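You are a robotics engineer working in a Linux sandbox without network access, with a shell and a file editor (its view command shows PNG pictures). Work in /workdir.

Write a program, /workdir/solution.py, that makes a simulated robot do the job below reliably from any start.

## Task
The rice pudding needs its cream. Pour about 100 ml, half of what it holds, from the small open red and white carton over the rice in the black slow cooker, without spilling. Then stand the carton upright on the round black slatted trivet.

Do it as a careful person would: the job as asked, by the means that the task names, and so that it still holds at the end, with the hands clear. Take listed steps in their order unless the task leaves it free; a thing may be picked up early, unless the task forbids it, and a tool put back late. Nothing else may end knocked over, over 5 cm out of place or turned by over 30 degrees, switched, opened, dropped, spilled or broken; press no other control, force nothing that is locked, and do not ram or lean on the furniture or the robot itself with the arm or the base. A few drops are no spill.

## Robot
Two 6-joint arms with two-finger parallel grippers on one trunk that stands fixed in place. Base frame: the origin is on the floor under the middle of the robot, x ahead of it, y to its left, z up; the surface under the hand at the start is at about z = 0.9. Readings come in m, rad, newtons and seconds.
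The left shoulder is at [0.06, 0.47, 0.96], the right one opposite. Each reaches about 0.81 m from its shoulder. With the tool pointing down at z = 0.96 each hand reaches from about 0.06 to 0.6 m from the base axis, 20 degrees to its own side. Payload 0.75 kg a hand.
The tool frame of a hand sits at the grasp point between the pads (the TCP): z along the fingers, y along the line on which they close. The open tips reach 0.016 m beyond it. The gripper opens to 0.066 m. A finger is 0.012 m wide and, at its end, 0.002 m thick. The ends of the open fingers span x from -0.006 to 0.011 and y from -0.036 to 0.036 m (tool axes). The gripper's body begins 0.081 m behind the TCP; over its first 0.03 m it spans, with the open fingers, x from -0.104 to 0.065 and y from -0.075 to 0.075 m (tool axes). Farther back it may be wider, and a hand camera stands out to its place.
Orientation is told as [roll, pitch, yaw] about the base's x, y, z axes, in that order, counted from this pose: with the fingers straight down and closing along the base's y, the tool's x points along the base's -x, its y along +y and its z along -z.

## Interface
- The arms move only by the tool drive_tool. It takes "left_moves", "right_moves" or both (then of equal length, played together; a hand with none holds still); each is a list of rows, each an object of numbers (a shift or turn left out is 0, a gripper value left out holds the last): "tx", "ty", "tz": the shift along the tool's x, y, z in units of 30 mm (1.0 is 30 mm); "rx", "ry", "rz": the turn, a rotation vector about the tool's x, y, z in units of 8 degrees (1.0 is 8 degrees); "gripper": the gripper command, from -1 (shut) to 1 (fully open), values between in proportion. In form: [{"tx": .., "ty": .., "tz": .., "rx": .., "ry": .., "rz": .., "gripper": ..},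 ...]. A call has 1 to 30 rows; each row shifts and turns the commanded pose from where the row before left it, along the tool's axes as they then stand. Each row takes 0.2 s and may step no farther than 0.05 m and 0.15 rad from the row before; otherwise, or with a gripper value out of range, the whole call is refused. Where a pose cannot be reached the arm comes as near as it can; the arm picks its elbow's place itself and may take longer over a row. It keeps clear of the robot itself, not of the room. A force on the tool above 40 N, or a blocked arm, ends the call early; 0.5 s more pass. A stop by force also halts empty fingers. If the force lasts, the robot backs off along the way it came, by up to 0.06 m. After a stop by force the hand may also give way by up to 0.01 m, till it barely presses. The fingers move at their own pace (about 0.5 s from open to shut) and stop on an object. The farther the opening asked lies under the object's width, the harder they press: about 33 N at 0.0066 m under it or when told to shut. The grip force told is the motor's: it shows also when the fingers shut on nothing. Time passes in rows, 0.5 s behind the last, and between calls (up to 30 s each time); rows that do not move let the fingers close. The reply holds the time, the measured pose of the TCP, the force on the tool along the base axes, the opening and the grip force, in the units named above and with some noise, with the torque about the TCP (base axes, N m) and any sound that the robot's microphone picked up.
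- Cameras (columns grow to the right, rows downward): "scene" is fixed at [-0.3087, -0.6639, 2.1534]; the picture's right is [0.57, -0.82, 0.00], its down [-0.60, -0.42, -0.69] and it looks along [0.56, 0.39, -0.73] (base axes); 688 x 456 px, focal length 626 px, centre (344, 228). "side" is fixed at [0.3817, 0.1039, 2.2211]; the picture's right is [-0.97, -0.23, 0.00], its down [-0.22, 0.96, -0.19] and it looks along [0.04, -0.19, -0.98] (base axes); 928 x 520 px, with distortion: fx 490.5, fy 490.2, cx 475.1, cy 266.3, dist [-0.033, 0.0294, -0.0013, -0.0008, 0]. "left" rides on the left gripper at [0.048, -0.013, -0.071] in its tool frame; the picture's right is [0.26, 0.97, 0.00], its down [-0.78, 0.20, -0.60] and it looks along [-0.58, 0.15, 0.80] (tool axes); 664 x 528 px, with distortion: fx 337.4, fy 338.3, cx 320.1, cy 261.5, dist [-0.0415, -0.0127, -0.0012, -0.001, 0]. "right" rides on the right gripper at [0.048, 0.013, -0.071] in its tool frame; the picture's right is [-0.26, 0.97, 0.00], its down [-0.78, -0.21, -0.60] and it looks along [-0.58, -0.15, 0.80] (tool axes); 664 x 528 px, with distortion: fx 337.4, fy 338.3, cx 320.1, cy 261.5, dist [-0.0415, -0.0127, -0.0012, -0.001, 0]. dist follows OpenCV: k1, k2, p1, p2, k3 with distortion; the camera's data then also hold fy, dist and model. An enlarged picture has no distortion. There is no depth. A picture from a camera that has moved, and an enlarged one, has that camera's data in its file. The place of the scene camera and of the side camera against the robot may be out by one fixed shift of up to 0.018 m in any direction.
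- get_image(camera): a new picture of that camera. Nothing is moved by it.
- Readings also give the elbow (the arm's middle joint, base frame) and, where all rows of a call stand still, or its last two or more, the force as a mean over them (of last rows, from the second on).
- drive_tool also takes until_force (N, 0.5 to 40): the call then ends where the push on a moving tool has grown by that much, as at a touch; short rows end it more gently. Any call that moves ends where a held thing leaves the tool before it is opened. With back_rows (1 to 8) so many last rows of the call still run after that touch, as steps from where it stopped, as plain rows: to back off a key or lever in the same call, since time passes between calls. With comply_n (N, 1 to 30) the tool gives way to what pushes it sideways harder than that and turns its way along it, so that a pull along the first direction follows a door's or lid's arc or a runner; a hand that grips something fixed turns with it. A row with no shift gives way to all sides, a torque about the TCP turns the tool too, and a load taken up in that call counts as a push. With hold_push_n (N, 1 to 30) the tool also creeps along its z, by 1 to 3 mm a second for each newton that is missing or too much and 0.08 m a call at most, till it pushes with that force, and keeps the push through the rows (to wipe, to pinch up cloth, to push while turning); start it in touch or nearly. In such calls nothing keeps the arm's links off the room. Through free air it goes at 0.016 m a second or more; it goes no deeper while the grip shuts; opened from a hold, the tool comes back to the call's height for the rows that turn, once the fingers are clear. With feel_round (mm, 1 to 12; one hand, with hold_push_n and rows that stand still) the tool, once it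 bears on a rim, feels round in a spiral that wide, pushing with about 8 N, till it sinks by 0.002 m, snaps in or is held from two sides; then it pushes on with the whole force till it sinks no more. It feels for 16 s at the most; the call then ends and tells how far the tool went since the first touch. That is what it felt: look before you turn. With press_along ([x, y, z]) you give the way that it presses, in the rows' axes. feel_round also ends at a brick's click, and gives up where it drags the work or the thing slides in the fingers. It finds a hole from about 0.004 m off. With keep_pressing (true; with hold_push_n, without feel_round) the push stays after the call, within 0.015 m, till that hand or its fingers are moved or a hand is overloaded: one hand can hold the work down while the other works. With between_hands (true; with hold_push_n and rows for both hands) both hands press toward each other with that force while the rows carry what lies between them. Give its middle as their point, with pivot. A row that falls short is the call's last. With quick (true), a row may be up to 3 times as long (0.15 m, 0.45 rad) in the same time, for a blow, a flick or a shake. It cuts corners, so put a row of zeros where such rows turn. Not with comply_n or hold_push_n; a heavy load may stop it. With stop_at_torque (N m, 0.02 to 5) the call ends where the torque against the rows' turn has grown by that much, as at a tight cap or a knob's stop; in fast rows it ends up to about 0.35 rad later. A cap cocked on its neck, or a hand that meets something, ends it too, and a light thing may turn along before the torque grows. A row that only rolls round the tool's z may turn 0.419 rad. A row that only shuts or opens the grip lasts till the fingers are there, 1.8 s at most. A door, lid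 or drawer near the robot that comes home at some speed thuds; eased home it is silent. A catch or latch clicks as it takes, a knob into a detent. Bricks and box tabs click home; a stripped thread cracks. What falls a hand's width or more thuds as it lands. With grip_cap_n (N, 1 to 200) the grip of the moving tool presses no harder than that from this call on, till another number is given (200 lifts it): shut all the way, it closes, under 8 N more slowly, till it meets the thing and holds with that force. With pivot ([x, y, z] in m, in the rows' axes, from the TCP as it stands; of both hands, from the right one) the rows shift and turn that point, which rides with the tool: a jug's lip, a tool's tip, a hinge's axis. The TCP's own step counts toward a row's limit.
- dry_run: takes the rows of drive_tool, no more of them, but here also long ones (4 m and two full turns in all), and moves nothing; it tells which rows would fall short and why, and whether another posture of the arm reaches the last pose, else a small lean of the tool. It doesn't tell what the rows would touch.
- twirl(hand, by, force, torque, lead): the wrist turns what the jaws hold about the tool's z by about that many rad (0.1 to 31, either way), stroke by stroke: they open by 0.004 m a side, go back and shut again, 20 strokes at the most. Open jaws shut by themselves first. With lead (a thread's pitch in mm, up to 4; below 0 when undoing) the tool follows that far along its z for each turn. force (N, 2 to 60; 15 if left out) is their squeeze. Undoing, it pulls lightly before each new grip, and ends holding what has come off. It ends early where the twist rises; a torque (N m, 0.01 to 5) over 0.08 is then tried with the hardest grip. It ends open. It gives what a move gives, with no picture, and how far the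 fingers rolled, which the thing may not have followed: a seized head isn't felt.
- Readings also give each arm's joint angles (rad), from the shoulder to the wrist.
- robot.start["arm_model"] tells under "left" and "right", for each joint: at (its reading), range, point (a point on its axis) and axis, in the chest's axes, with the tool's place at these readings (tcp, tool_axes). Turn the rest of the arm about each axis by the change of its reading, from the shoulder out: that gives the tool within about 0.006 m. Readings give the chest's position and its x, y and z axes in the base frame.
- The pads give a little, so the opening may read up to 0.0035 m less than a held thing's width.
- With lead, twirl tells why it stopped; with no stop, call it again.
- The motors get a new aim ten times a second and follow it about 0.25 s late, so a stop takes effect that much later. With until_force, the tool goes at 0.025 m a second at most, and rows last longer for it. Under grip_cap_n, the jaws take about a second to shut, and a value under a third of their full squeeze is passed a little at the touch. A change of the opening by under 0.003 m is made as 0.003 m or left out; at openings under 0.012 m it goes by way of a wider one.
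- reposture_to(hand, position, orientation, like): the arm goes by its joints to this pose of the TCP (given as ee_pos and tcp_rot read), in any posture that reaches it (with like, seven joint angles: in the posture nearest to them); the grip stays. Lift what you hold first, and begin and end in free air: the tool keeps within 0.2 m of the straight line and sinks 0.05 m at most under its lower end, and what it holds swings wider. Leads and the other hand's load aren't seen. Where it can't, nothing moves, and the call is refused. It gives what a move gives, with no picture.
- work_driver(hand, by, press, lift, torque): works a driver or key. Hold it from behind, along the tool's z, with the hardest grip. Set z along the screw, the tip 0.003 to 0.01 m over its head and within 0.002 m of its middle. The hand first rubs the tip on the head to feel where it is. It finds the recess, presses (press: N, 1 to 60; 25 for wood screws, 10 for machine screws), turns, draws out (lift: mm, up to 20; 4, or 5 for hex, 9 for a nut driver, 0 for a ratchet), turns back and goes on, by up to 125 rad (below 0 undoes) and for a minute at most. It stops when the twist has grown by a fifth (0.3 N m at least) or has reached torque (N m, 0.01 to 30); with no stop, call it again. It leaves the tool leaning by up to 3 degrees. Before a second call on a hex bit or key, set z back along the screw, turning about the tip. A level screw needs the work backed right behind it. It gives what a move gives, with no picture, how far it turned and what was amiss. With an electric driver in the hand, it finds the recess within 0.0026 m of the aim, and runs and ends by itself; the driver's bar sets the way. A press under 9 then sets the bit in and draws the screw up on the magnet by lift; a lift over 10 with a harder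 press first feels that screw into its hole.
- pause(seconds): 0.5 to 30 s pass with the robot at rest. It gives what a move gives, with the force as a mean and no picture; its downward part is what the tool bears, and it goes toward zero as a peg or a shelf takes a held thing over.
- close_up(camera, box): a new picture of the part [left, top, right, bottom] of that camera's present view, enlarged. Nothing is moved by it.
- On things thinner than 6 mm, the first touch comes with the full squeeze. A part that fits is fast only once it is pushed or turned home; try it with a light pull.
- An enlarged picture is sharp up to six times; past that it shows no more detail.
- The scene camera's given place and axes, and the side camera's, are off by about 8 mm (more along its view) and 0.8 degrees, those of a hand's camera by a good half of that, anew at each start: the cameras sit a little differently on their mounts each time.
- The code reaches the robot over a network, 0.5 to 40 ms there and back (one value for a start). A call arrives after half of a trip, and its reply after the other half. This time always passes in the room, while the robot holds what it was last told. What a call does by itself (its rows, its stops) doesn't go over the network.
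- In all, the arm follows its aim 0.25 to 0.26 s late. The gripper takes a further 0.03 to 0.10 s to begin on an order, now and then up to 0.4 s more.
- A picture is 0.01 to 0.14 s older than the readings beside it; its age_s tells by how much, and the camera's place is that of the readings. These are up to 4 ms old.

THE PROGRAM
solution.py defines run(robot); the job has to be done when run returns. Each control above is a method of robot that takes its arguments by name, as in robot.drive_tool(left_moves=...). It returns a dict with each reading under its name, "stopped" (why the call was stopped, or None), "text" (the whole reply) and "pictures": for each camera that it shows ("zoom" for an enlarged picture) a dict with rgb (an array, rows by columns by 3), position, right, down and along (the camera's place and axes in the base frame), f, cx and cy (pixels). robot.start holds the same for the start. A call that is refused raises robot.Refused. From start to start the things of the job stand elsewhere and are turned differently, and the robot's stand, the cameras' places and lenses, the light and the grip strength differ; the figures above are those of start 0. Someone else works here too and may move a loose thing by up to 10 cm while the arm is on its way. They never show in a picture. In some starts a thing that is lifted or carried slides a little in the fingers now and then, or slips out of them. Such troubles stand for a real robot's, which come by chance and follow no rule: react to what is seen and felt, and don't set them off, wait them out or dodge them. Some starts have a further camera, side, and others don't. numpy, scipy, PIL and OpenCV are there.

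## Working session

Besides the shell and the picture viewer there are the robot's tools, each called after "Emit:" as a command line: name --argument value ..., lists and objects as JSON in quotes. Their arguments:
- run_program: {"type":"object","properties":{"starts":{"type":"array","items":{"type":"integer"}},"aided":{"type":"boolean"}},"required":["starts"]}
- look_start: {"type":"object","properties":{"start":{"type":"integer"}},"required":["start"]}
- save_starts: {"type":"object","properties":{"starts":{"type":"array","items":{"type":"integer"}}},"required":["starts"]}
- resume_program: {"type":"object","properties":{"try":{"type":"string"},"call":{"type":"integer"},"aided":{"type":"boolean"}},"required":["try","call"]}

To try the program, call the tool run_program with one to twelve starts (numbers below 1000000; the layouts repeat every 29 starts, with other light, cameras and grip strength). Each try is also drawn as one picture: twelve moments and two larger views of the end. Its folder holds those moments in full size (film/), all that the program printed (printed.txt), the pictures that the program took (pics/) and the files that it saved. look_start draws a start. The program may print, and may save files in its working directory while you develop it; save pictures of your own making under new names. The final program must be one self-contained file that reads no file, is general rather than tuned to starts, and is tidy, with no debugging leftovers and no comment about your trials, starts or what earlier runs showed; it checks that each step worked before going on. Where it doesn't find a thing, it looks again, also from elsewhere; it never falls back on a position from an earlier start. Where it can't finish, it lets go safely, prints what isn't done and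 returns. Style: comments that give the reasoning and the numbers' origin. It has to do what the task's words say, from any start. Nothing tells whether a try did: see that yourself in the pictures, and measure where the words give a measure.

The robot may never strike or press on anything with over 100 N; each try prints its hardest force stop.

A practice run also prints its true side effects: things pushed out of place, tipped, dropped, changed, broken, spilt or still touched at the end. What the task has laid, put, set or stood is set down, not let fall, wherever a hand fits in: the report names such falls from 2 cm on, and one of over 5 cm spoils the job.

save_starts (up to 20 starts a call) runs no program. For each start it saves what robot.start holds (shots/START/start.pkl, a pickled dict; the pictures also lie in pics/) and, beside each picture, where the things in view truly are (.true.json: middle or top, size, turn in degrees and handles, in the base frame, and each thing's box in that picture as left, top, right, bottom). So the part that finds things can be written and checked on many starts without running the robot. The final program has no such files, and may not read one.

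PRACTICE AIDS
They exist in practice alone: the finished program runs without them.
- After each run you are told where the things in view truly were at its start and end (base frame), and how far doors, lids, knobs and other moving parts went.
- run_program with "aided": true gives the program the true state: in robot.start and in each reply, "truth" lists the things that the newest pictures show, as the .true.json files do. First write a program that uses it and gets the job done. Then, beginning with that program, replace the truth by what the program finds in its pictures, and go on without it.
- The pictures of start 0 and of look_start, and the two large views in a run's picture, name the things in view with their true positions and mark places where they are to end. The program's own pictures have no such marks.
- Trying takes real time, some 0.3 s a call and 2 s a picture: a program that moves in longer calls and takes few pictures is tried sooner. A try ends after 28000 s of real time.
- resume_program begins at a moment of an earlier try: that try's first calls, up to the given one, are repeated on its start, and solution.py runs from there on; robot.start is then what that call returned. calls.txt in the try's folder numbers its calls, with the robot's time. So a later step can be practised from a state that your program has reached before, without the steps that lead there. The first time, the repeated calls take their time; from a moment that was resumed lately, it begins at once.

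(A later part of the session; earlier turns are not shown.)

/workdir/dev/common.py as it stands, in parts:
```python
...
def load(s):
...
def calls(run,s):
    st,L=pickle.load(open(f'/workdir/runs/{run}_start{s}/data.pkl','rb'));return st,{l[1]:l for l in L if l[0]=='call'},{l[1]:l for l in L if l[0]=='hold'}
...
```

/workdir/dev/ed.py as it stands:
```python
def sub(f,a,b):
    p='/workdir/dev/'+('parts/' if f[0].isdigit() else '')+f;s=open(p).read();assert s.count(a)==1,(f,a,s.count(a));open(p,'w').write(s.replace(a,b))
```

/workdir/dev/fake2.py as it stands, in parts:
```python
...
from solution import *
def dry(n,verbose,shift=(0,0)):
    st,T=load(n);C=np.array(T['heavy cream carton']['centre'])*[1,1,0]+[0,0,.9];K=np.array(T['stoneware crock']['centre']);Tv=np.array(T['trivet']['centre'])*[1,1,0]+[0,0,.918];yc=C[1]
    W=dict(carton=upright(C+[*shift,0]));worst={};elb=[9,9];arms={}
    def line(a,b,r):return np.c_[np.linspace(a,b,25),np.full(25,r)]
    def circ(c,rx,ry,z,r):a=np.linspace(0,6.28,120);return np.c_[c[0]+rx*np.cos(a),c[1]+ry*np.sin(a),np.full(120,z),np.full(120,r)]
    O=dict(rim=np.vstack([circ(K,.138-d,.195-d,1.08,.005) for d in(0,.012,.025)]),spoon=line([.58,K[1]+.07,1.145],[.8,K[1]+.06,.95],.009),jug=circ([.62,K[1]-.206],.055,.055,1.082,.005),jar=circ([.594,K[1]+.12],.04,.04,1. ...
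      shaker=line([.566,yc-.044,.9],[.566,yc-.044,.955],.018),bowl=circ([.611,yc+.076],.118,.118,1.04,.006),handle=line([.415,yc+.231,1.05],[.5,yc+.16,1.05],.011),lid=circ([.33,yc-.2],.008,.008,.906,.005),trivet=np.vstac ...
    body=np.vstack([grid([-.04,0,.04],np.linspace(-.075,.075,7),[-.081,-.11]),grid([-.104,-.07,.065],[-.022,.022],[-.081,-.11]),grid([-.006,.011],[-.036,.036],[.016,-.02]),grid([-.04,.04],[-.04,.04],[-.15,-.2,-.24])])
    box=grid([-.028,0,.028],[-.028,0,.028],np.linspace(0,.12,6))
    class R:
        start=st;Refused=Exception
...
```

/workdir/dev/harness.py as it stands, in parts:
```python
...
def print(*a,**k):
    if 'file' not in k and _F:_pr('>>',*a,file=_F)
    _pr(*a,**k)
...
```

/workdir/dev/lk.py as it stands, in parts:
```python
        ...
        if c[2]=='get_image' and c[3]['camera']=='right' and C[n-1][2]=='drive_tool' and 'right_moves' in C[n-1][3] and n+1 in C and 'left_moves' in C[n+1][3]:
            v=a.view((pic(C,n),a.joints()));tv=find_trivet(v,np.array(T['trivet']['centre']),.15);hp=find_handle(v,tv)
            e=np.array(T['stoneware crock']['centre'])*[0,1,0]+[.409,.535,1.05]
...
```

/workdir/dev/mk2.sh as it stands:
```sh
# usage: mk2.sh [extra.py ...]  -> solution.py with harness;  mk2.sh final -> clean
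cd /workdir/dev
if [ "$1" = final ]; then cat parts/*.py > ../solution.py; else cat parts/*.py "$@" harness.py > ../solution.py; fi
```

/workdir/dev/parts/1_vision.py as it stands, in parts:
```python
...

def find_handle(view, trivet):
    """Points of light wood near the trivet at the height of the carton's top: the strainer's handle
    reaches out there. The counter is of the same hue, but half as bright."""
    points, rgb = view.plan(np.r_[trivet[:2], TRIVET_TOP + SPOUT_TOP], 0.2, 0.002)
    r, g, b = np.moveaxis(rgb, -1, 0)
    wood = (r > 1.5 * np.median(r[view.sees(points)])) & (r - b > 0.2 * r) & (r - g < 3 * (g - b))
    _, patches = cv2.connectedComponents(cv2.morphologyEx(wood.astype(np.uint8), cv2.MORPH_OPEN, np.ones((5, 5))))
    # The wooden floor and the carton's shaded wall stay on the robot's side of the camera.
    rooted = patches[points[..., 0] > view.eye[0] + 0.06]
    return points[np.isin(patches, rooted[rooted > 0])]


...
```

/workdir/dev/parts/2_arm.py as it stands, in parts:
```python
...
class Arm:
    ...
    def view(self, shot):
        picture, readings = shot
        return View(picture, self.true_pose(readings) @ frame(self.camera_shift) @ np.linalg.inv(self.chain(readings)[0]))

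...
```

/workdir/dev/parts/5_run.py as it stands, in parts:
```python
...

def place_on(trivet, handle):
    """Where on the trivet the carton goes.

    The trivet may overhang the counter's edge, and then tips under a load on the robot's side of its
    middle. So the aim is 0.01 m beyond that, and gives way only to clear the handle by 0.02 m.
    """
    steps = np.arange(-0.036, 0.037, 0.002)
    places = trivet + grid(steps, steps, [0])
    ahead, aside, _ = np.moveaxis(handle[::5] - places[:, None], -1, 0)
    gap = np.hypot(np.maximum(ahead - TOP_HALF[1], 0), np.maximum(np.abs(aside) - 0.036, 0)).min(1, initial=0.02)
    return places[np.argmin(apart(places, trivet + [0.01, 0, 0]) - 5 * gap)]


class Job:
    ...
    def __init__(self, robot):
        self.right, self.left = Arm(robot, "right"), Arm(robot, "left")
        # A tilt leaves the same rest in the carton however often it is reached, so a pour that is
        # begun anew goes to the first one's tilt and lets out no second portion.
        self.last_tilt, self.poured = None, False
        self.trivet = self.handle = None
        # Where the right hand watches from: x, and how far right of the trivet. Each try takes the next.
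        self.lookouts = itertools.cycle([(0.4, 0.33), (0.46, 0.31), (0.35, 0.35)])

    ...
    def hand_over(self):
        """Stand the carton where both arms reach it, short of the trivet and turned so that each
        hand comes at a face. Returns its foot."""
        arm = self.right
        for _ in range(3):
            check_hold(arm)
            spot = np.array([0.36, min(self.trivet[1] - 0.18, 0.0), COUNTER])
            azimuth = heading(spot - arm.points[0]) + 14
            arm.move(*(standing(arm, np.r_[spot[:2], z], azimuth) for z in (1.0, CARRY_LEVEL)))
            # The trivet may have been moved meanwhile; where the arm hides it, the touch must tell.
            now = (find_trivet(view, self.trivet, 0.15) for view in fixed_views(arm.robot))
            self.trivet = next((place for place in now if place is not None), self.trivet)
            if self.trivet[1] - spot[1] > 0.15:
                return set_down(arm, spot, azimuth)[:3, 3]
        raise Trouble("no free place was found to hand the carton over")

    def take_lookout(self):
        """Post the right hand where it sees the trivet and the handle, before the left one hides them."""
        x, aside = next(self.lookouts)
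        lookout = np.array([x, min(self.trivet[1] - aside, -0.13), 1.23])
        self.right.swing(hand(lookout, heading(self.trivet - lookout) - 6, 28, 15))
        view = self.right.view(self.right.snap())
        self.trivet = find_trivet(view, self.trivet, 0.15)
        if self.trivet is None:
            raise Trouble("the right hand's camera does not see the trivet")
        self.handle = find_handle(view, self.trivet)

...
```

View /workdir/dev/a.png

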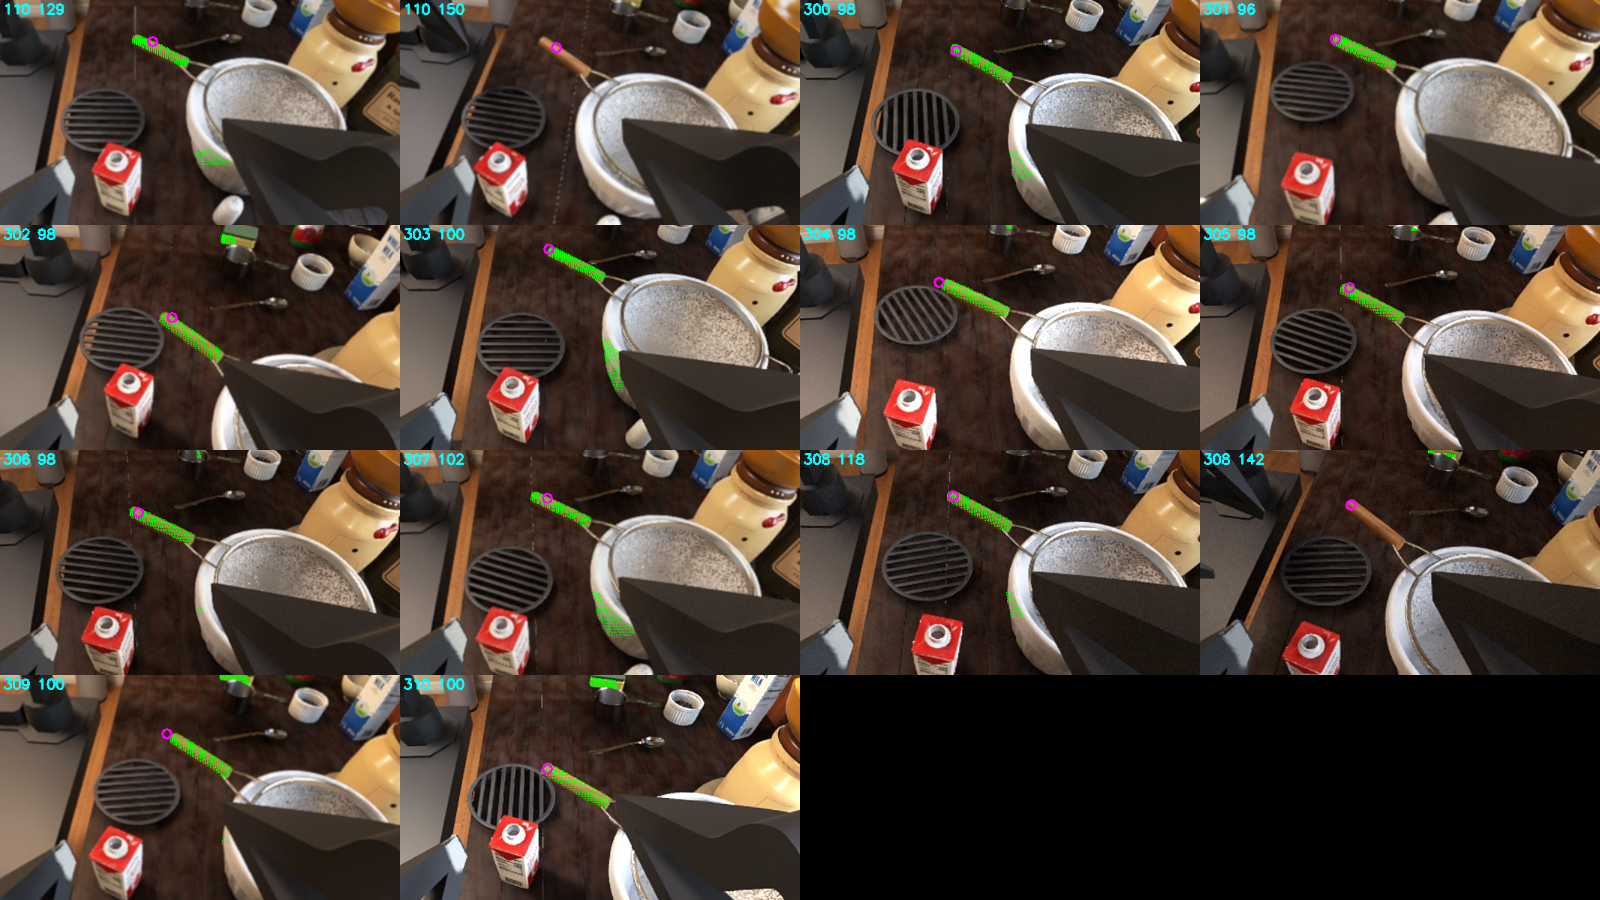

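```bash
cd /workdir/dev; python3 - <<'E'
from ed import sub
sub('1_vision.py','''def find_handle(view, trivet):
    """Points of light wood near the trivet at the height of the carton's top: the strainer's handle
    reaches out there. The counter is of the same hue, but half as bright."""''','''def find_handle(view, trivet, behind):
    """Points of light wood near the trivet at the height of the carton's top: the strainer's handle
    reaches out there, from further back than x = behind. The counter is of the same hue, but half as
    bright, and the wooden floor and the carton's shaded wall lie nearer."""''')
sub('1_vision.py','''    # The wooden floor and the carton's shaded wall stay on the robot's side of the camera.
    rooted = patches[points[..., 0] > view.eye[0] + 0.06]
''','''    rooted = patches[points[..., 0] > behind]
''')
sub('5_run.py','find_handle(view, self.trivet)','find_handle(view, self.trivet, HAND_OVER_X + 0.08)')
sub('5_run.py','np.array([0.36, min(','np.array([HAND_OVER_X, min(')
sub('5_run.py','def place_on(','''HAND_OVER_X = 0.36  # 0.1 m in from the counter's edge


def place_on(''')
sub('5_run.py','[(0.4, 0.33), (0.46, 0.31), (0.35, 0.35)]','[(0.4, 0.33), (0.44, 0.31), (0.37, 0.35)]')
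sub('lk.py','find_handle(v,tv)','find_handle(v,tv,.44)')
E
sh mk2.sh final; python3 lk.py 013 110 $(seq 300 310); cat > mv.py <<'E'
from common import *
import sys,glob
for d in sorted(sum([glob.glob(f'/workdir/runs/{r}_start*') for r in sys.argv[1:]],[])):
    run,s=d.split('/')[-1].split('_start')
    try:st,C,H=calls(run,int(s))
    except Exception:continue
    T={t['name']:np.array(t['centre']) for t in st.get('truth') or []};first=min(H) if H else 999
    for n,c in C.items():
        for t in c[4].get('truth') or []:
            p=np.array(t['centre']);o=T.setdefault(t['name'],p)
            if np.linalg.norm(p-o)>.004 and('carton' not in t['name'] or n<first):print(run,s,n,t['name'],o,p);T[t['name']]=p
E
python3 mv.py 008 009 010 011 012 013
```

```text
110 129 942 [-34.  -5.   1.] trivet err [-27.   0.]
110 150 808 [-34.   8.   1.] trivet err [-27.   5.]
300 98 848 [-8. -9.  1.] trivet err [-4. -2.]
301 96 748 [ -4. -14.   1.] trivet err [ 1. -9.]
302 98 875 [-17. -12.   1.] trivet err [-13.  -7.]
303 100 1068 [ -1. -20.   1.] trivet err [  2. -12.]
304 98 738 [  4. -15.   1.] trivet err [ 10. -11.]
305 98 714 [-14. -14.   1.] trivet err [-9. -8.]
306 98 759 [-13.  -9.   1.] trivet err [-8. -4.]
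307 102 1068 [-27.  -6.   1.] trivet err [-20.  -1.]
308 118 847 [ -9. -10.   1.] trivet err [-4. -5.]
308 142 771 [-9. -6.  1.] trivet err [-2. -5.]
309 100 1039 [  7. -21.   1.] trivet err [ 11. -14.]
310 100 1030 [ -9. -11.   1.] trivet err [-3. -5.]
008 1 14 lid [ 0.33  -0.2    0.905] [ 0.424 -0.217  0.612]
008 1 15 lid [ 0.424 -0.217  0.612] [ 0.33  -0.2    0.905]
008 1 32 lid [ 0.33  -0.2    0.905] [ 1.    -0.696  1.256]
008 1 59 lid [ 1.    -0.696  1.256] [ 0.33  -0.2    0.905]
008 6 14 lid [ 0.33  -0.3    0.905] [ 0.424 -0.317  0.612]
008 6 15 lid [ 0.424 -0.317  0.612] [ 0.33  -0.3    0.905]
008 6 15 lid [ 0.33  -0.3    0.905] [ 0.424 -0.317  0.612]
008 6 16 lid [ 0.424 -0.317  0.612] [ 0.33  -0.3    0.905]
008 6 16 lid [ 0.33  -0.3    0.905] [ 0.424 -0.317  0.612]
008 6 17 lid [ 0.424 -0.317  0.612] [ 0.33  -0.3    0.905]
008 6 17 lid [ 0.33  -0.3    0.905] [ 0.424 -0.317  0.612]
008 6 18 lid [ 0.424 -0.317  0.612] [ 0.33  -0.3    0.905]
008 9 22 lid [ 0.33  -0.2    0.905] [ 1.    -0.696  1.256]
008 9 59 lid [ 1.    -0.696  1.256] [ 0.33  -0.2    0.905]
009 103 14 lid [ 0.33  -0.25   0.905] [ 0.424 -0.267  0.612]
009 103 15 lid [ 0.424 -0.267  0.612] [ 0.33  -0.25   0.905]
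009 105 26 lid [ 0.33  -0.25   0.905] [ 1.    -0.746  1.256]
009 105 87 lid [ 1.    -0.746  1.256] [ 0.33  -0.25   0.905]
009 107 33 lid [ 0.33  -0.35   0.905] [ 1.    -0.846  1.256]
009 107 87 lid [ 1.    -0.846  1.256] [ 0.33  -0.35   0.905]
009 110 26 lid [ 0.33  -0.25   0.905] [ 1.    -0.746  1.256]
009 110 87 lid [ 1.    -0.746  1.256] [ 0.33  -0.25   0.905]
009 111 13 lid [ 0.33  -0.25   0.905] [ 0.424 -0.267  0.612]
009 111 14 lid [ 0.424 -0.267  0.612] [ 0.33  -0.25   0.905]
009 111 14 lid [ 0.33  -0.25   0.905] [ 0.424 -0.267  0.612]
009 111 15 lid [ 0.424 -0.267  0.612] [ 0.33  -0.25   0.905]
009 111 26 lid [ 0.33  -0.25   0.905] [ 1.    -0.746  1.256]
009 111 87 lid [ 1.    -0.746  1.256] [ 0.33  -0.25   0.905]
009 116 14 lid [ 0.33  -0.25   0.905] [ 0.424 -0.267  0.612]
009 116 15 lid [ 0.424 -0.267  0.612] [ 0.33  -0.25   0.905]
009 116 26 lid [ 0.33  -0.25   0.905] [ 1.    -0.746  1.256]
009 116 87 lid [ 1.    -0.746  1.256] [ 0.33  -0.25   0.905]
009 123 14 lid [ 0.33  -0.3    0.905] [ 0.424 -0.317  0.612]
009 123 15 lid [ 0.424 -0.317  0.612] [ 0.33  -0.3    0.905]
009 123 26 lid [ 0.33  -0.3    0.905] [ 1.    -0.796  1.256]
009 123 87 lid [ 1.    -0.796  1.256] [ 0.33  -0.3    0.905]
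009 99 17 lid [ 0.33  -0.35   0.905] [ 0.424 -0.367  0.612]
009 99 18 lid [ 0.424 -0.367  0.612] [ 0.33  -0.35   0.905]
009 99 31 lid [ 0.33  -0.35   0.905] [ 1.    -0.846  1.256]
009 99 87 lid [ 1.    -0.846  1.256] [ 0.33  -0.35   0.905]
010 200 26 lid [ 0.33  -0.3    0.905] [ 1.    -0.796  1.256]
010 200 81 lid [ 1.    -0.796  1.256] [ 0.33  -0.3    0.905]
010 201 14 lid [ 0.33  -0.25   0.905] [ 0.424 -0.267  0.612]
010 201 15 lid [ 0.424 -0.267  0.612] [ 0.33  -0.25   0.905]
010 201 15 lid [ 0.33  -0.25   0.905] [ 0.424 -0.267  0.612]
010 201 16 lid [ 0.424 -0.267  0.612] [ 0.33  -0.25   0.905]
010 201 16 lid [ 0.33  -0.25   0.905] [ 0.424 -0.267  0.612]
010 201 17 lid [ 0.424 -0.267  0.612] [ 0.33  -0.25   0.905]
010 201 26 lid [ 0.33  -0.25   0.905] [ 1.    -0.746  1.256]
010 201 81 lid [ 1.    -0.746  1.256] [ 0.33  -0.25   0.905]
010 202 26 lid [ 0.33  -0.3    0.905] [ 1.    -0.796  1.256]
010 202 79 lid [ 1.    -0.796  1.256] [ 0.33  -0.3    0.905]
010 203 26 lid [ 0.33  -0.25   0.905] [ 1.    -0.746  1.256]
010 203 79 lid [ 1.    -0.746  1.256] [ 0.33  -0.25   0.905]
010 204 26 lid [ 0.33  -0.2    0.905] [ 1.    -0.696  1.256]
010 204 83 lid [ 1.    -0.696  1.256] [ 0.33  -0.2    0.905]
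011 200 26 lid [ 0.33  -0.3    0.905] [ 1.    -0.796  1.256]
011 200 81 lid [ 1.    -0.796  1.256] [ 0.33  -0.3    0.905]
011 202 26 lid [ 0.33  -0.3    0.905] [ 1.    -0.796  1.256]
011 202 81 lid [ 1.    -0.796  1.256] [ 0.33  -0.3    0.905]
011 204 26 lid [ 0.33  -0.2    0.905] [ 1.    -0.696  1.256]
011 204 81 lid [ 1.    -0.696  1.256] [ 0.33  -0.2    0.905]
011 206 26 lid [ 0.33  -0.25   0.905] [ 1.    -0.746  1.256]
011 206 85 lid [ 1.    -0.746  1.256] [ 0.33  -0.25   0.905]
012 202 9 lid [ 0.33  -0.3    0.905] [ 0.424 -0.317  0.612]
012 202 10 lid [ 0.424 -0.317  0.612] [ 0.33  -0.3    0.905]
013 110 51 lid [ 0.33  -0.25   0.905] [ 1.    -0.746  1.256]
013 110 114 lid [ 1.    -0.746  1.256] [ 0.33  -0.25   0.905]
013 300 26 lid [ 0.33  -0.25   0.905] [ 1.    -0.746  1.256]
013 300 83 lid [ 1.    -0.746  1.256] [ 0.33  -0.25   0.905]
013 301 14 lid [ 0.33  -0.2    0.905] [ 0.424 -0.217  0.612]
013 301 15 lid [ 0.424 -0.217  0.612] [ 0.33  -0.2    0.905]
013 301 26 lid [ 0.33  -0.2    0.905] [ 1.    -0.696  1.256]
013 301 81 lid [ 1.    -0.696  1.256] [ 0.33  -0.2    0.905]
013 303 14 lid [ 0.33  -0.25   0.905] [ 0.424 -0.267  0.612]
013 303 15 lid [ 0.424 -0.267  0.612] [ 0.33  -0.25   0.905]
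013 303 26 lid [ 0.33  -0.25   0.905] [ 1.    -0.746  1.256]
013 303 85 lid [ 1.    -0.746  1.256] [ 0.33  -0.25   0.905]
013 304 14 lid [ 0.33  -0.25   0.905] [ 0.424 -0.267  0.612]
013 304 15 lid [ 0.424 -0.267  0.612] [ 0.33  -0.25   0.905]
013 304 26 lid [ 0.33  -0.25   0.905] [ 1.    -0.746  1.256]
013 304 83 lid [ 1.    -0.746  1.256] [ 0.33  -0.25   0.905]
013 305 26 lid [ 0.33  -0.25   0.905] [ 1.    -0.746  1.256]
013 305 83 lid [ 1.    -0.746  1.256] [ 0.33  -0.25   0.905]
013 306 26 lid [ 0.33  -0.25   0.905] [ 1.    -0.746  1.256]
013 306 83 lid [ 1.    -0.746  1.256] [ 0.33  -0.25   0.905]
013 307 14 lid [ 0.33  -0.25   0.905] [ 0.424 -0.267  0.612]
013 307 15 lid [ 0.424 -0.267  0.612] [ 0.33  -0.25   0.905]
013 307 26 lid [ 0.33  -0.25   0.905] [ 1.    -0.746  1.256]
013 307 87 lid [ 1.    -0.746  1.256] [ 0.33  -0.25   0.905]
013 308 13 lid [ 0.33  -0.25   0.905] [ 0.424 -0.267  0.612]
013 308 14 lid [ 0.424 -0.267  0.612] [ 0.33  -0.25   0.905]
013 308 14 lid [ 0.33  -0.25   0.905] [ 0.424 -0.267  0.612]
013 308 15 lid [ 0.424 -0.267  0.612] [ 0.33  -0.25   0.905]
013 308 26 lid [ 0.33  -0.25   0.905] [ 1.    -0.746  1.256]
013 308 85 lid [ 1.    -0.746  1.256] [ 0.33  -0.25   0.905]
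013 309 26 lid [ 0.33  -0.3    0.905] [ 1.    -0.796  1.256]
013 309 85 lid [ 1.    -0.796  1.256] [ 0.33  -0.3    0.905]
013 310 18 lid [ 0.33  -0.35   0.905] [ 0.424 -0.367  0.612]
013 310 19 lid [ 0.424 -0.367  0.612] [ 0.33  -0.35   0.905]
013 310 19 lid [ 0.33  -0.35   0.905] [ 0.424 -0.367  0.612]
013 310 20 lid [ 0.424 -0.367  0.612] [ 0.33  -0.35   0.905]
013 310 20 lid [ 0.33  -0.35   0.905] [ 0.424 -0.367  0.612]
013 310 21 lid [ 0.424 -0.367  0.612] [ 0.33  -0.35   0.905]
013 310 30 lid [ 0.33  -0.35   0.905] [ 1.    -0.846  1.256]
013 310 85 lid [ 1.    -0.846  1.256] [ 0.33  -0.35   0.905]
```

```bash
cd /workdir/dev
sed -i 's/def dry(n,verbose,shift=(0,0)):/def dry(n,verbose,shift=(0,0),tshift=(0,0),yaw=0):/; s/+\[0,0,.918\];yc=C\[1\]/+[*tshift,.918];yc=C[1]/; s/upright(C+\[\*shift,0\]))/upright(C+[*shift,0],yaw))/' fake2.py
cat > fake3.py <<'E'
from fake2 import *
import fake2
dirs=[(.1,0),(.07,.07),(0,.1),(-.07,.07),(-.09,0),(-.07,-.07),(0,-.1),(.07,-.07)]
for n in (1,2):
    for d in dirs:
        print('carton',d,end=' ');dry(n,False,shift=d)
for y in (-30,-15,15,30,44):
    print('yaw',y,end=' ');dry(0,False,yaw=y)
for n in (1,13,6):
    print(load(n)[1]['trivet']['centre'])
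    for d in dirs[:3]+dirs[6:]:
        print('trivet',d,end=' ');dry(n,False,tshift=d)
E
python3 fake3.py 2>&1 | sed "s/'//g; s/counter: 21, rim: 24, jug: 3., //" | uniq -c | cut -c5-190
```

```text
  1 carton (0.1, 0) 1 yc 0.0 elbow [0.89 1.41] {counter: 21, rim: 24, spoon: 9, jug: 32, jar: -2, shaker: 33, bowl: -2, handle: 23, lid: 39, trivet: 33, carton: 8}
  1 carton (0.07, 0.07) 1 yc 0.0 elbow [0.72 1.41] {jar: 23, shaker: 29, bowl: -4, handle: 23, lid: 39, trivet: 33, carton: 8}
  1 carton (0, 0.1) 1 yc 0.0 elbow [0.97 1.41] {bowl: 31, handle: 23, lid: 39, trivet: 33, carton: 8}
  1 carton (-0.07, 0.07) 1 yc 0.0 elbow [0.97 1.41] {handle: 23, lid: 39, trivet: 33, carton: 8}
  1 carton (-0.09, 0) 1 yc 0.0 elbow [0.97 1.41] {handle: 23, lid: 38, trivet: 33, carton: 8}
  1 carton (-0.07, -0.07) 1 yc 0.0 elbow [0.97 1.41] {handle: 23, lid: 17, trivet: 33, carton: 8}
  1 carton (0, -0.1) 1 yc 0.0 elbow [0.97 1.41] {handle: 23, lid: 33, trivet: 33, carton: 8}
  1 carton (0.07, -0.07) 1 yc 0.0 elbow [0.97 1.41] {counter: 21, rim: 24, spoon: 37, jug: 32, jar: 15, handle: 23, lid: 39, trivet: 33, carton: 8}
  1 carton (0.1, 0) 2 yc -0.15 elbow [1.08 1.41] {counter: 21, rim: 24, spoon: 9, jug: 35, jar: -2, shaker: 33, bowl: -2, trivet: 28, carton: 8}
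  1 carton (0.07, 0.07) 2 yc -0.15 elbow [1.08 1.41] {jar: 23, shaker: 29, bowl: -4, trivet: 28, carton: 8}
  1 carton (0, 0.1) 2 yc -0.15 elbow [1.08 1.41] {bowl: 31, trivet: 28, carton: 8}
  1 carton (-0.07, 0.07) 2 yc -0.15 elbow [1.08 1.41] {trivet: 28, carton: 8}
  1 carton (-0.09, 0) 2 yc -0.15 elbow [1.08 1.41] {lid: 38, trivet: 28, carton: 8}
  1 carton (-0.07, -0.07) 2 yc -0.15 elbow [1.08 1.41] {lid: 17, trivet: 28, carton: 8}
  1 carton (0, -0.1) 2 yc -0.15 elbow [1.08 1.41] {lid: 33, trivet: 28, carton: 8}
  1 carton (0.07, -0.07) 2 yc -0.15 elbow [1.08 1.41] {counter: 21, rim: 24, spoon: 37, jug: 35, jar: 15, trivet: 28, carton: 8}
  1 yaw -30 0 yc -0.05 elbow [1.03 1.43] {handle: 22, trivet: 35, carton: 8, j7: 39}
  1 yaw -15 0 yc -0.05 elbow [1.03 1.43] {handle: 22, trivet: 35, carton: 8}
  1 yaw 15 0 yc -0.05 elbow [1.03 1.43] {jar: 32, handle: 22, trivet: 35, carton: 8}
  1 yaw 30 0 yc -0.05 elbow [0.38 1.43] {counter: 21, rim: 24, spoon: 9, jug: 32, jar: 2, bowl: 34, handle: 22, trivet: 35, carton: 8}
  1 yaw 44 0 While pouring the cream: the right hand cannot reach [ 0.5  -0.17  1.16].
  7 0 While pouring the cream: the right hand cannot reach [ 0.5  -0.17  1.16].
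  1 0 Not done: pouring the cream and standing the carton on the trivet.
  1 0 yc -0.05 elbow [1.21 9.  ] {}
  1 [0.357, 0.274, 0.909]
  1 trivet (0.1, 0) 1 yc 0.0 elbow [0.97 1.41] {handle: 11, lid: 39, trivet: 27, carton: 8}
  1 trivet (0.07, 0.07) 1 yc 0.0 elbow [0.97 1.43] {lid: 39, trivet: 28, carton: 8}
  1 trivet (0, 0.1) 1 yc 0.0 elbow [0.97 1.4 ] {lid: 39, trivet: 28, carton: 8}
  1 trivet (0, -0.1) 1 yc 0.0 elbow [0.97 1.4 ] {handle: 24, lid: 36, trivet: 28, carton: 8}
  1 trivet (0.07, -0.07) 1 yc 0.0 elbow [0.97 1.4 ] {handle: -4, lid: 39, trivet: 28, carton: 8}
  1 [0.354, 0.103, 0.909]
  1 trivet (0.1, 0) 13 yc -0.05 elbow [1.03 0.88] {bowl: 22, handle: 22, lid: 30, carton: 8}
  1 trivet (0.07, 0.07) 13 yc -0.05 elbow [1.03 1.36] {handle: -7, trivet: 28, carton: 8}
  1 trivet (0, 0.1) 13 yc -0.05 elbow [1.03 1.42] {handle: 23, trivet: 35, carton: 8}
  1 trivet (0, -0.1) 13 While standing the carton on the trivet: the left hand cannot reach [ 0.35 -0.18  1.03].
  6 13 While standing the carton on the trivet: the left hand cannot reach [ 0.35 -0.18  1.03].
  1 13 Not done: standing the carton on the trivet.
  1 13 yc -0.05 elbow [1.03 0.71] {counter: -7, rim: 24, jug: 32, lid: 28, trivet: 36, carton: 8}
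  1 trivet (0.07, -0.07) 13 While standing the carton on the trivet: the left hand cannot reach [ 0.34 -0.15  1.03].
  6 13 While standing the carton on the trivet: the left hand cannot reach [ 0.34 -0.15  1.03].
  1 13 Not done: standing the carton on the trivet.
  1 13 yc -0.05 elbow [1.03 0.94] {counter: -7, rim: 24, jug: 32, lid: 10, carton: 8}
  1 [0.334, 0.098, 0.909]
  1 trivet (0.1, 0) 6 yc -0.1 elbow [1.06 0.83] {handle: -7, trivet: 28, carton: 8}
  1 trivet (0.07, 0.07) 6 yc -0.1 elbow [1.06 1.33] {handle: 15, trivet: 27, carton: 8}
  1 trivet (0, 0.1) 6 yc -0.1 elbow [1.06 1.41] {trivet: 28, carton: 8}
  1 trivet (0, -0.1) 6 While standing the carton on the trivet: the left hand cannot reach [ 0.35 -0.18  1.03].
  6 6 While standing the carton on the trivet: the left hand cannot reach [ 0.35 -0.18  1.03].
  1 6 Not done: standing the carton on the trivet.
  1 6 yc -0.1 elbow [1.02 0.66] {counter: -7, rim: 24, jug: 33, lid: 12, trivet: 27, carton: 8}
  1 trivet (0.07, -0.07) 6 While standing the carton on the trivet: the left hand cannot reach [ 0.34 -0.15  1.03].
  6 6 While standing the carton on the trivet: the left hand cannot reach [ 0.34 -0.15  1.03].
  1 6 Not done: standing the carton on the trivet.
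  1 6 yc -0.1 elbow [1.06 0.91] {counter: -7, rim: 24, jug: 33, lid: 24, carton: 8}
```

```bash
cd /workdir/dev; sh mk2.sh; python3 fake2.py 0
```

```text
r 31 [ 0.53  -0.462  1.23 ] [-0.13 -0.1   1.39  0.43  1.    2.36] elb 1.39 {}
r 3 [ 0.572 -0.443  1.23 ] [-0.08  0.05  1.21  0.4   1.02  2.4 ] elb 1.21 {}
r 15 [ 0.302 -0.23   1.23 ] [ 0.51 -0.49  1.74  0.54  1.11  2.23] elb 1.22 {}
r 5 [ 0.39 -0.21  1.16] [ 0.3  -0.04  1.55  0.87  1.38  1.81] elb 1.55 {}
r 8 [ 0.39 -0.15  1.06] [0.39 0.07 1.91 1.34 1.08 1.29] elb 1.57 {}
r 5 [ 0.39  -0.108  1.01 ] [0.49 0.2  1.92 1.46 0.97 1.15] elb 1.91 {'carton': 15}
r 10 [ 0.39  -0.05   0.991] [0.62 0.32 1.81 1.53 0.86 1.14] elb 1.81 {'counter': 25, 'carton': 8}
r 7 [ 0.39  -0.05   1.031] [0.62 0.26 1.76 1.43 0.87 1.3 ] elb 1.76 {'counter': 27}
r 3 [ 0.39  -0.05   1.031] [0.62 0.26 1.76 1.43 0.87 1.3 ] elb 1.76 {}
r 23 [ 0.485 -0.448  1.21 ] [-0.19 -0.33  1.83  0.88  0.73  1.9 ] elb 1.55 {}
r 18 [ 0.676 -0.442  1.195] [ 0.05  0.22  1.36 -0.09  0.23  2.27] elb 1.36 {'rim': 33, 'jug': 32}
r 10 [ 0.747 -0.443  1.18 ] [ 0.07  0.48  1.03 -0.44  0.25  2.54] elb 1.03 {'rim': 24, 'jug': 35}
r 3 [ 0.747 -0.443  1.18 ] [ 0.07  0.48  1.03 -0.44  0.25  2.53] elb 1.03 {'rim': 25, 'jug': 38}
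r 3 [ 0.747 -0.443  1.18 ] [ 0.07  0.48  1.03 -0.44  0.25  2.51] elb 1.03 {'rim': 25, 'jug': 39}
r 3 [ 0.747 -0.443  1.18 ] [ 0.07  0.48  1.03 -0.44  0.25  2.49] elb 1.03 {'rim': 25}
r 3 [ 0.747 -0.443  1.18 ] [ 0.07  0.48  1.03 -0.44  0.25  2.47] elb 1.03 {'rim': 25}
r 3 [ 0.747 -0.443  1.18 ] [ 0.07  0.48  1.03 -0.44  0.25  2.45] elb 1.03 {'rim': 26}
r 3 [ 0.747 -0.443  1.18 ] [ 0.07  0.48  1.03 -0.44  0.25  2.43] elb 1.03 {'rim': 26}
r 3 [ 0.747 -0.443  1.18 ] [ 0.07  0.48  1.03 -0.44  0.25  2.42] elb 1.03 {'rim': 26}
r 3 [ 0.747 -0.443  1.18 ] [ 0.07  0.48  1.03 -0.44  0.25  2.4 ] elb 1.03 {'rim': 26}
r 3 [ 0.747 -0.443  1.18 ] [ 0.07  0.48  1.03 -0.44  0.25  2.38] elb 1.03 {'rim': 26}
r 3 [ 0.747 -0.443  1.18 ] [ 0.07  0.48  1.03 -0.44  0.25  2.36] elb 1.03 {'rim': 27}
r 3 [ 0.747 -0.443  1.18 ] [ 0.07  0.48  1.03 -0.44  0.25  2.34] elb 1.03 {'rim': 27}
r 3 [ 0.747 -0.443  1.18 ] [ 0.07  0.48  1.03 -0.44  0.25  2.32] elb 1.03 {'rim': 27}
r 3 [ 0.747 -0.443  1.18 ] [ 0.07  0.48  1.03 -0.44  0.25  2.3 ] elb 1.03 {'rim': 27}
r 3 [ 0.747 -0.443  1.18 ] [ 0.07  0.48  1.03 -0.44  0.25  2.29] elb 1.03 {'rim': 28}
r 3 [ 0.747 -0.443  1.18 ] [ 0.07  0.48  1.03 -0.44  0.25  2.27] elb 1.03 {'rim': 28}
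r 3 [ 0.747 -0.443  1.18 ] [ 0.07  0.48  1.03 -0.44  0.25  2.25] elb 1.03 {'rim': 28}
r 3 [ 0.747 -0.443  1.18 ] [ 0.07  0.48  1.03 -0.44  0.25  2.23] elb 1.03 {'rim': 28}
r 3 [ 0.747 -0.443  1.18 ] [ 0.07  0.48  1.03 -0.44  0.25  2.21] elb 1.03 {'rim': 29}
r 3 [ 0.747 -0.443  1.18 ] [ 0.07  0.48  1.03 -0.44  0.25  2.19] elb 1.03 {'rim': 29}
r 3 [ 0.747 -0.443  1.18 ] [ 0.07  0.48  1.03 -0.44  0.25  2.17] elb 1.03 {'rim': 30}
r 3 [ 0.747 -0.443  1.18 ] [ 0.07  0.48  1.03 -0.44  0.25  2.16] elb 1.03 {'rim': 30}
r 3 [ 0.747 -0.443  1.18 ] [ 0.07  0.48  1.03 -0.44  0.25  2.14] elb 1.03 {'rim': 31}
r 3 [ 0.747 -0.443  1.18 ] [ 0.07  0.48  1.03 -0.44  0.25  2.12] elb 1.03 {'rim': 31}
r 3 [ 0.747 -0.443  1.18 ] [ 0.07  0.48  1.03 -0.44  0.25  2.1 ] elb 1.03 {'rim': 32}
r 3 [ 0.747 -0.443  1.18 ] [ 0.07  0.48  1.03 -0.44  0.25  2.08] elb 1.03 {'rim': 33}
r 3 [ 0.747 -0.443  1.18 ] [ 0.07  0.48  1.03 -0.44  0.25  2.06] elb 1.03 {'rim': 34}
r 3 [ 0.747 -0.443  1.18 ] [ 0.07  0.48  1.03 -0.44  0.25  2.04] elb 1.03 {'rim': 34}
r 3 [ 0.747 -0.443  1.18 ] [ 0.07  0.48  1.03 -0.44  0.25  2.03] elb 1.03 {'rim': 35}
r 3 [ 0.747 -0.443  1.18 ] [ 0.07  0.48  1.03 -0.44  0.25  2.01] elb 1.03 {'rim': 35}
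r 3 [ 0.747 -0.443  1.18 ] [ 0.07  0.48  1.03 -0.44  0.25  1.99] elb 1.03 {'rim': 35}
r 3 [ 0.747 -0.443  1.18 ] [ 0.07  0.48  1.03 -0.44  0.25  1.97] elb 1.03 {'rim': 35}
r 3 [ 0.747 -0.443  1.18 ] [ 0.07  0.48  1.03 -0.44  0.25  1.95] elb 1.03 {'rim': 35}
r 3 [ 0.747 -0.443  1.18 ] [ 0.07  0.48  1.03 -0.44  0.25  1.93] elb 1.03 {'rim': 34}
r 3 [ 0.747 -0.443  1.18 ] [ 0.07  0.48  1.03 -0.44  0.25  1.91] elb 1.03 {'rim': 33}
r 3 [ 0.747 -0.443  1.18 ] [ 0.07  0.48  1.03 -0.44  0.25  1.89] elb 1.03 {'rim': 33}
r 3 [ 0.747 -0.443  1.18 ] [ 0.07  0.48  1.03 -0.44  0.25  1.88] elb 1.03 {'rim': 32}
r 3 [ 0.747 -0.443  1.18 ] [ 0.07  0.48  1.03 -0.44  0.25  1.86] elb 1.03 {'rim': 31}
r 3 [ 0.747 -0.443  1.18 ] [ 0.07  0.48  1.03 -0.44  0.25  1.84] elb 1.03 {'rim': 30}
r 3 [ 0.747 -0.443  1.18 ] [ 0.07  0.48  1.03 -0.44  0.25  1.82] elb 1.03 {'rim': 30}
r 3 [ 0.747 -0.443  1.18 ] [ 0.07  0.48  1.03 -0.44  0.25  1.8 ] elb 1.03 {'rim': 29}
r 3 [ 0.747 -0.443  1.18 ] [ 0.07  0.48  1.03 -0.44  0.25  1.78] elb 1.03 {'rim': 29}
r 3 [ 0.747 -0.443  1.18 ] [ 0.07  0.48  1.03 -0.44  0.25  1.76] elb 1.03 {'rim': 28}
r 3 [ 0.747 -0.443  1.18 ] [ 0.07  0.48  1.03 -0.44  0.25  1.76] elb 1.03 {'rim': 28}
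r 3 [ 0.747 -0.443  1.18 ] [ 0.07  0.48  1.03 -0.44  0.25  1.76] elb 1.03 {'rim': 28}
r 3 [ 0.747 -0.443  1.18 ] [ 0.07  0.48  1.03 -0.44  0.25  1.76] elb 1.03 {'rim': 28}
r 24 [ 0.747 -0.443  1.18 ] [ 0.07  0.48  1.03 -0.44  0.25  2.52] elb 1.03 {'rim': 25, 'jug': 40}
r 24 [ 0.486 -0.448  1.22 ] [-0.19 -0.32  1.79  0.85  0.76  1.94] elb 1.04 {'rim': 26}
r 24 [0.36  0.    1.031] [0.88 0.19 1.86 1.77 0.34 1.22] elb 1.76 {}
r 4 [0.36  0.    1.009] [0.88 0.22 1.89 1.95 0.36 1.03] elb 1.87 {}
r 3 [0.36  0.    0.997] [0.88 0.24 1.91 2.04 0.38 0.93] elb 1.9 {'counter': 31}
r 5 [ 0.36  -0.     0.987] [0.88 0.26 1.92 2.1  0.39 0.86] elb 1.91 {'counter': 21}
r 9 [ 0.342 -0.055  1.01 ] [0.82 0.07 2.11 1.99 0.43 0.94] elb 1.93 {'counter': 22, 'carton': 8}
r 8 [ 0.309 -0.152  1.16 ] [ 0.7  -0.32  1.83  0.55  0.88  2.41] elb 1.83 {'carton': 19}
r 8 [ 0.4  -0.13  1.23] [0.44 0.1  1.23 0.98 1.33 1.73] elb 1.23 {}
l 41 [0.22  0.143 1.23 ] [ 1.36 -0.42  1.69 -0.51  1.07 -2.26] elb 1.59 {}
l 5 [0.208 0.051 1.156] [ 1.57  0.03  1.47 -0.87  1.36 -1.83] elb 1.47 {}
l 8 [0.265 0.032 1.056] [ 1.49  0.15  1.82 -1.34  1.07 -1.31] elb 1.49 {}
l 5 [0.305 0.018 1.006] [ 1.4   0.28  1.82 -1.45  0.96 -1.18] elb 1.82 {'counter': 40, 'carton': 15}
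l 10 [0.36  0.    0.987] [ 1.28  0.4   1.71 -1.5   0.86 -1.19] elb 1.71 {'counter': 21, 'carton': 8}
l 8 [0.36  0.    1.031] [ 1.28  0.33  1.65 -1.4   0.87 -1.35] elb 1.65 {'counter': 23}
l 3 [0.36  0.    1.031] [ 1.28  0.33  1.65 -1.4   0.87 -1.35] elb 1.65 {}
l 25 [0.356 0.221 1.031] [ 1.15 -0.13  2.27 -1.43  1.03 -1.13] elb 1.43 {'handle': 24}
l 3 [0.356 0.221 1.027] [ 1.15 -0.13  2.27 -1.44  1.02 -1.11] elb 2.27 {'handle': 23}
l 3 [0.356 0.221 1.015] [ 1.15 -0.1   2.29 -1.47  1.02 -1.06] elb 2.28 {'handle': 22}
l 5 [0.356 0.221 1.005] [ 1.15 -0.08  2.31 -1.5   1.02 -1.01] elb 2.3 {'counter': 39, 'handle': 23, 'trivet': 35}
l 9 [0.298 0.221 1.028] [ 1.36 -0.19  2.33 -1.34  1.2  -1.08] elb 2.31 {'counter': 40, 'trivet': 37, 'carton': 8}
l 8 [0.196 0.221 1.178] [ 1.66 -0.35  1.79 -0.92  1.72 -1.62] elb 1.79 {'carton': 19}
0 yc -0.05 elbow [1.03 1.43] {'counter': 21, 'rim': 24, 'jug': 32, 'handle': 22, 'trivet': 35, 'carton': 8}
```

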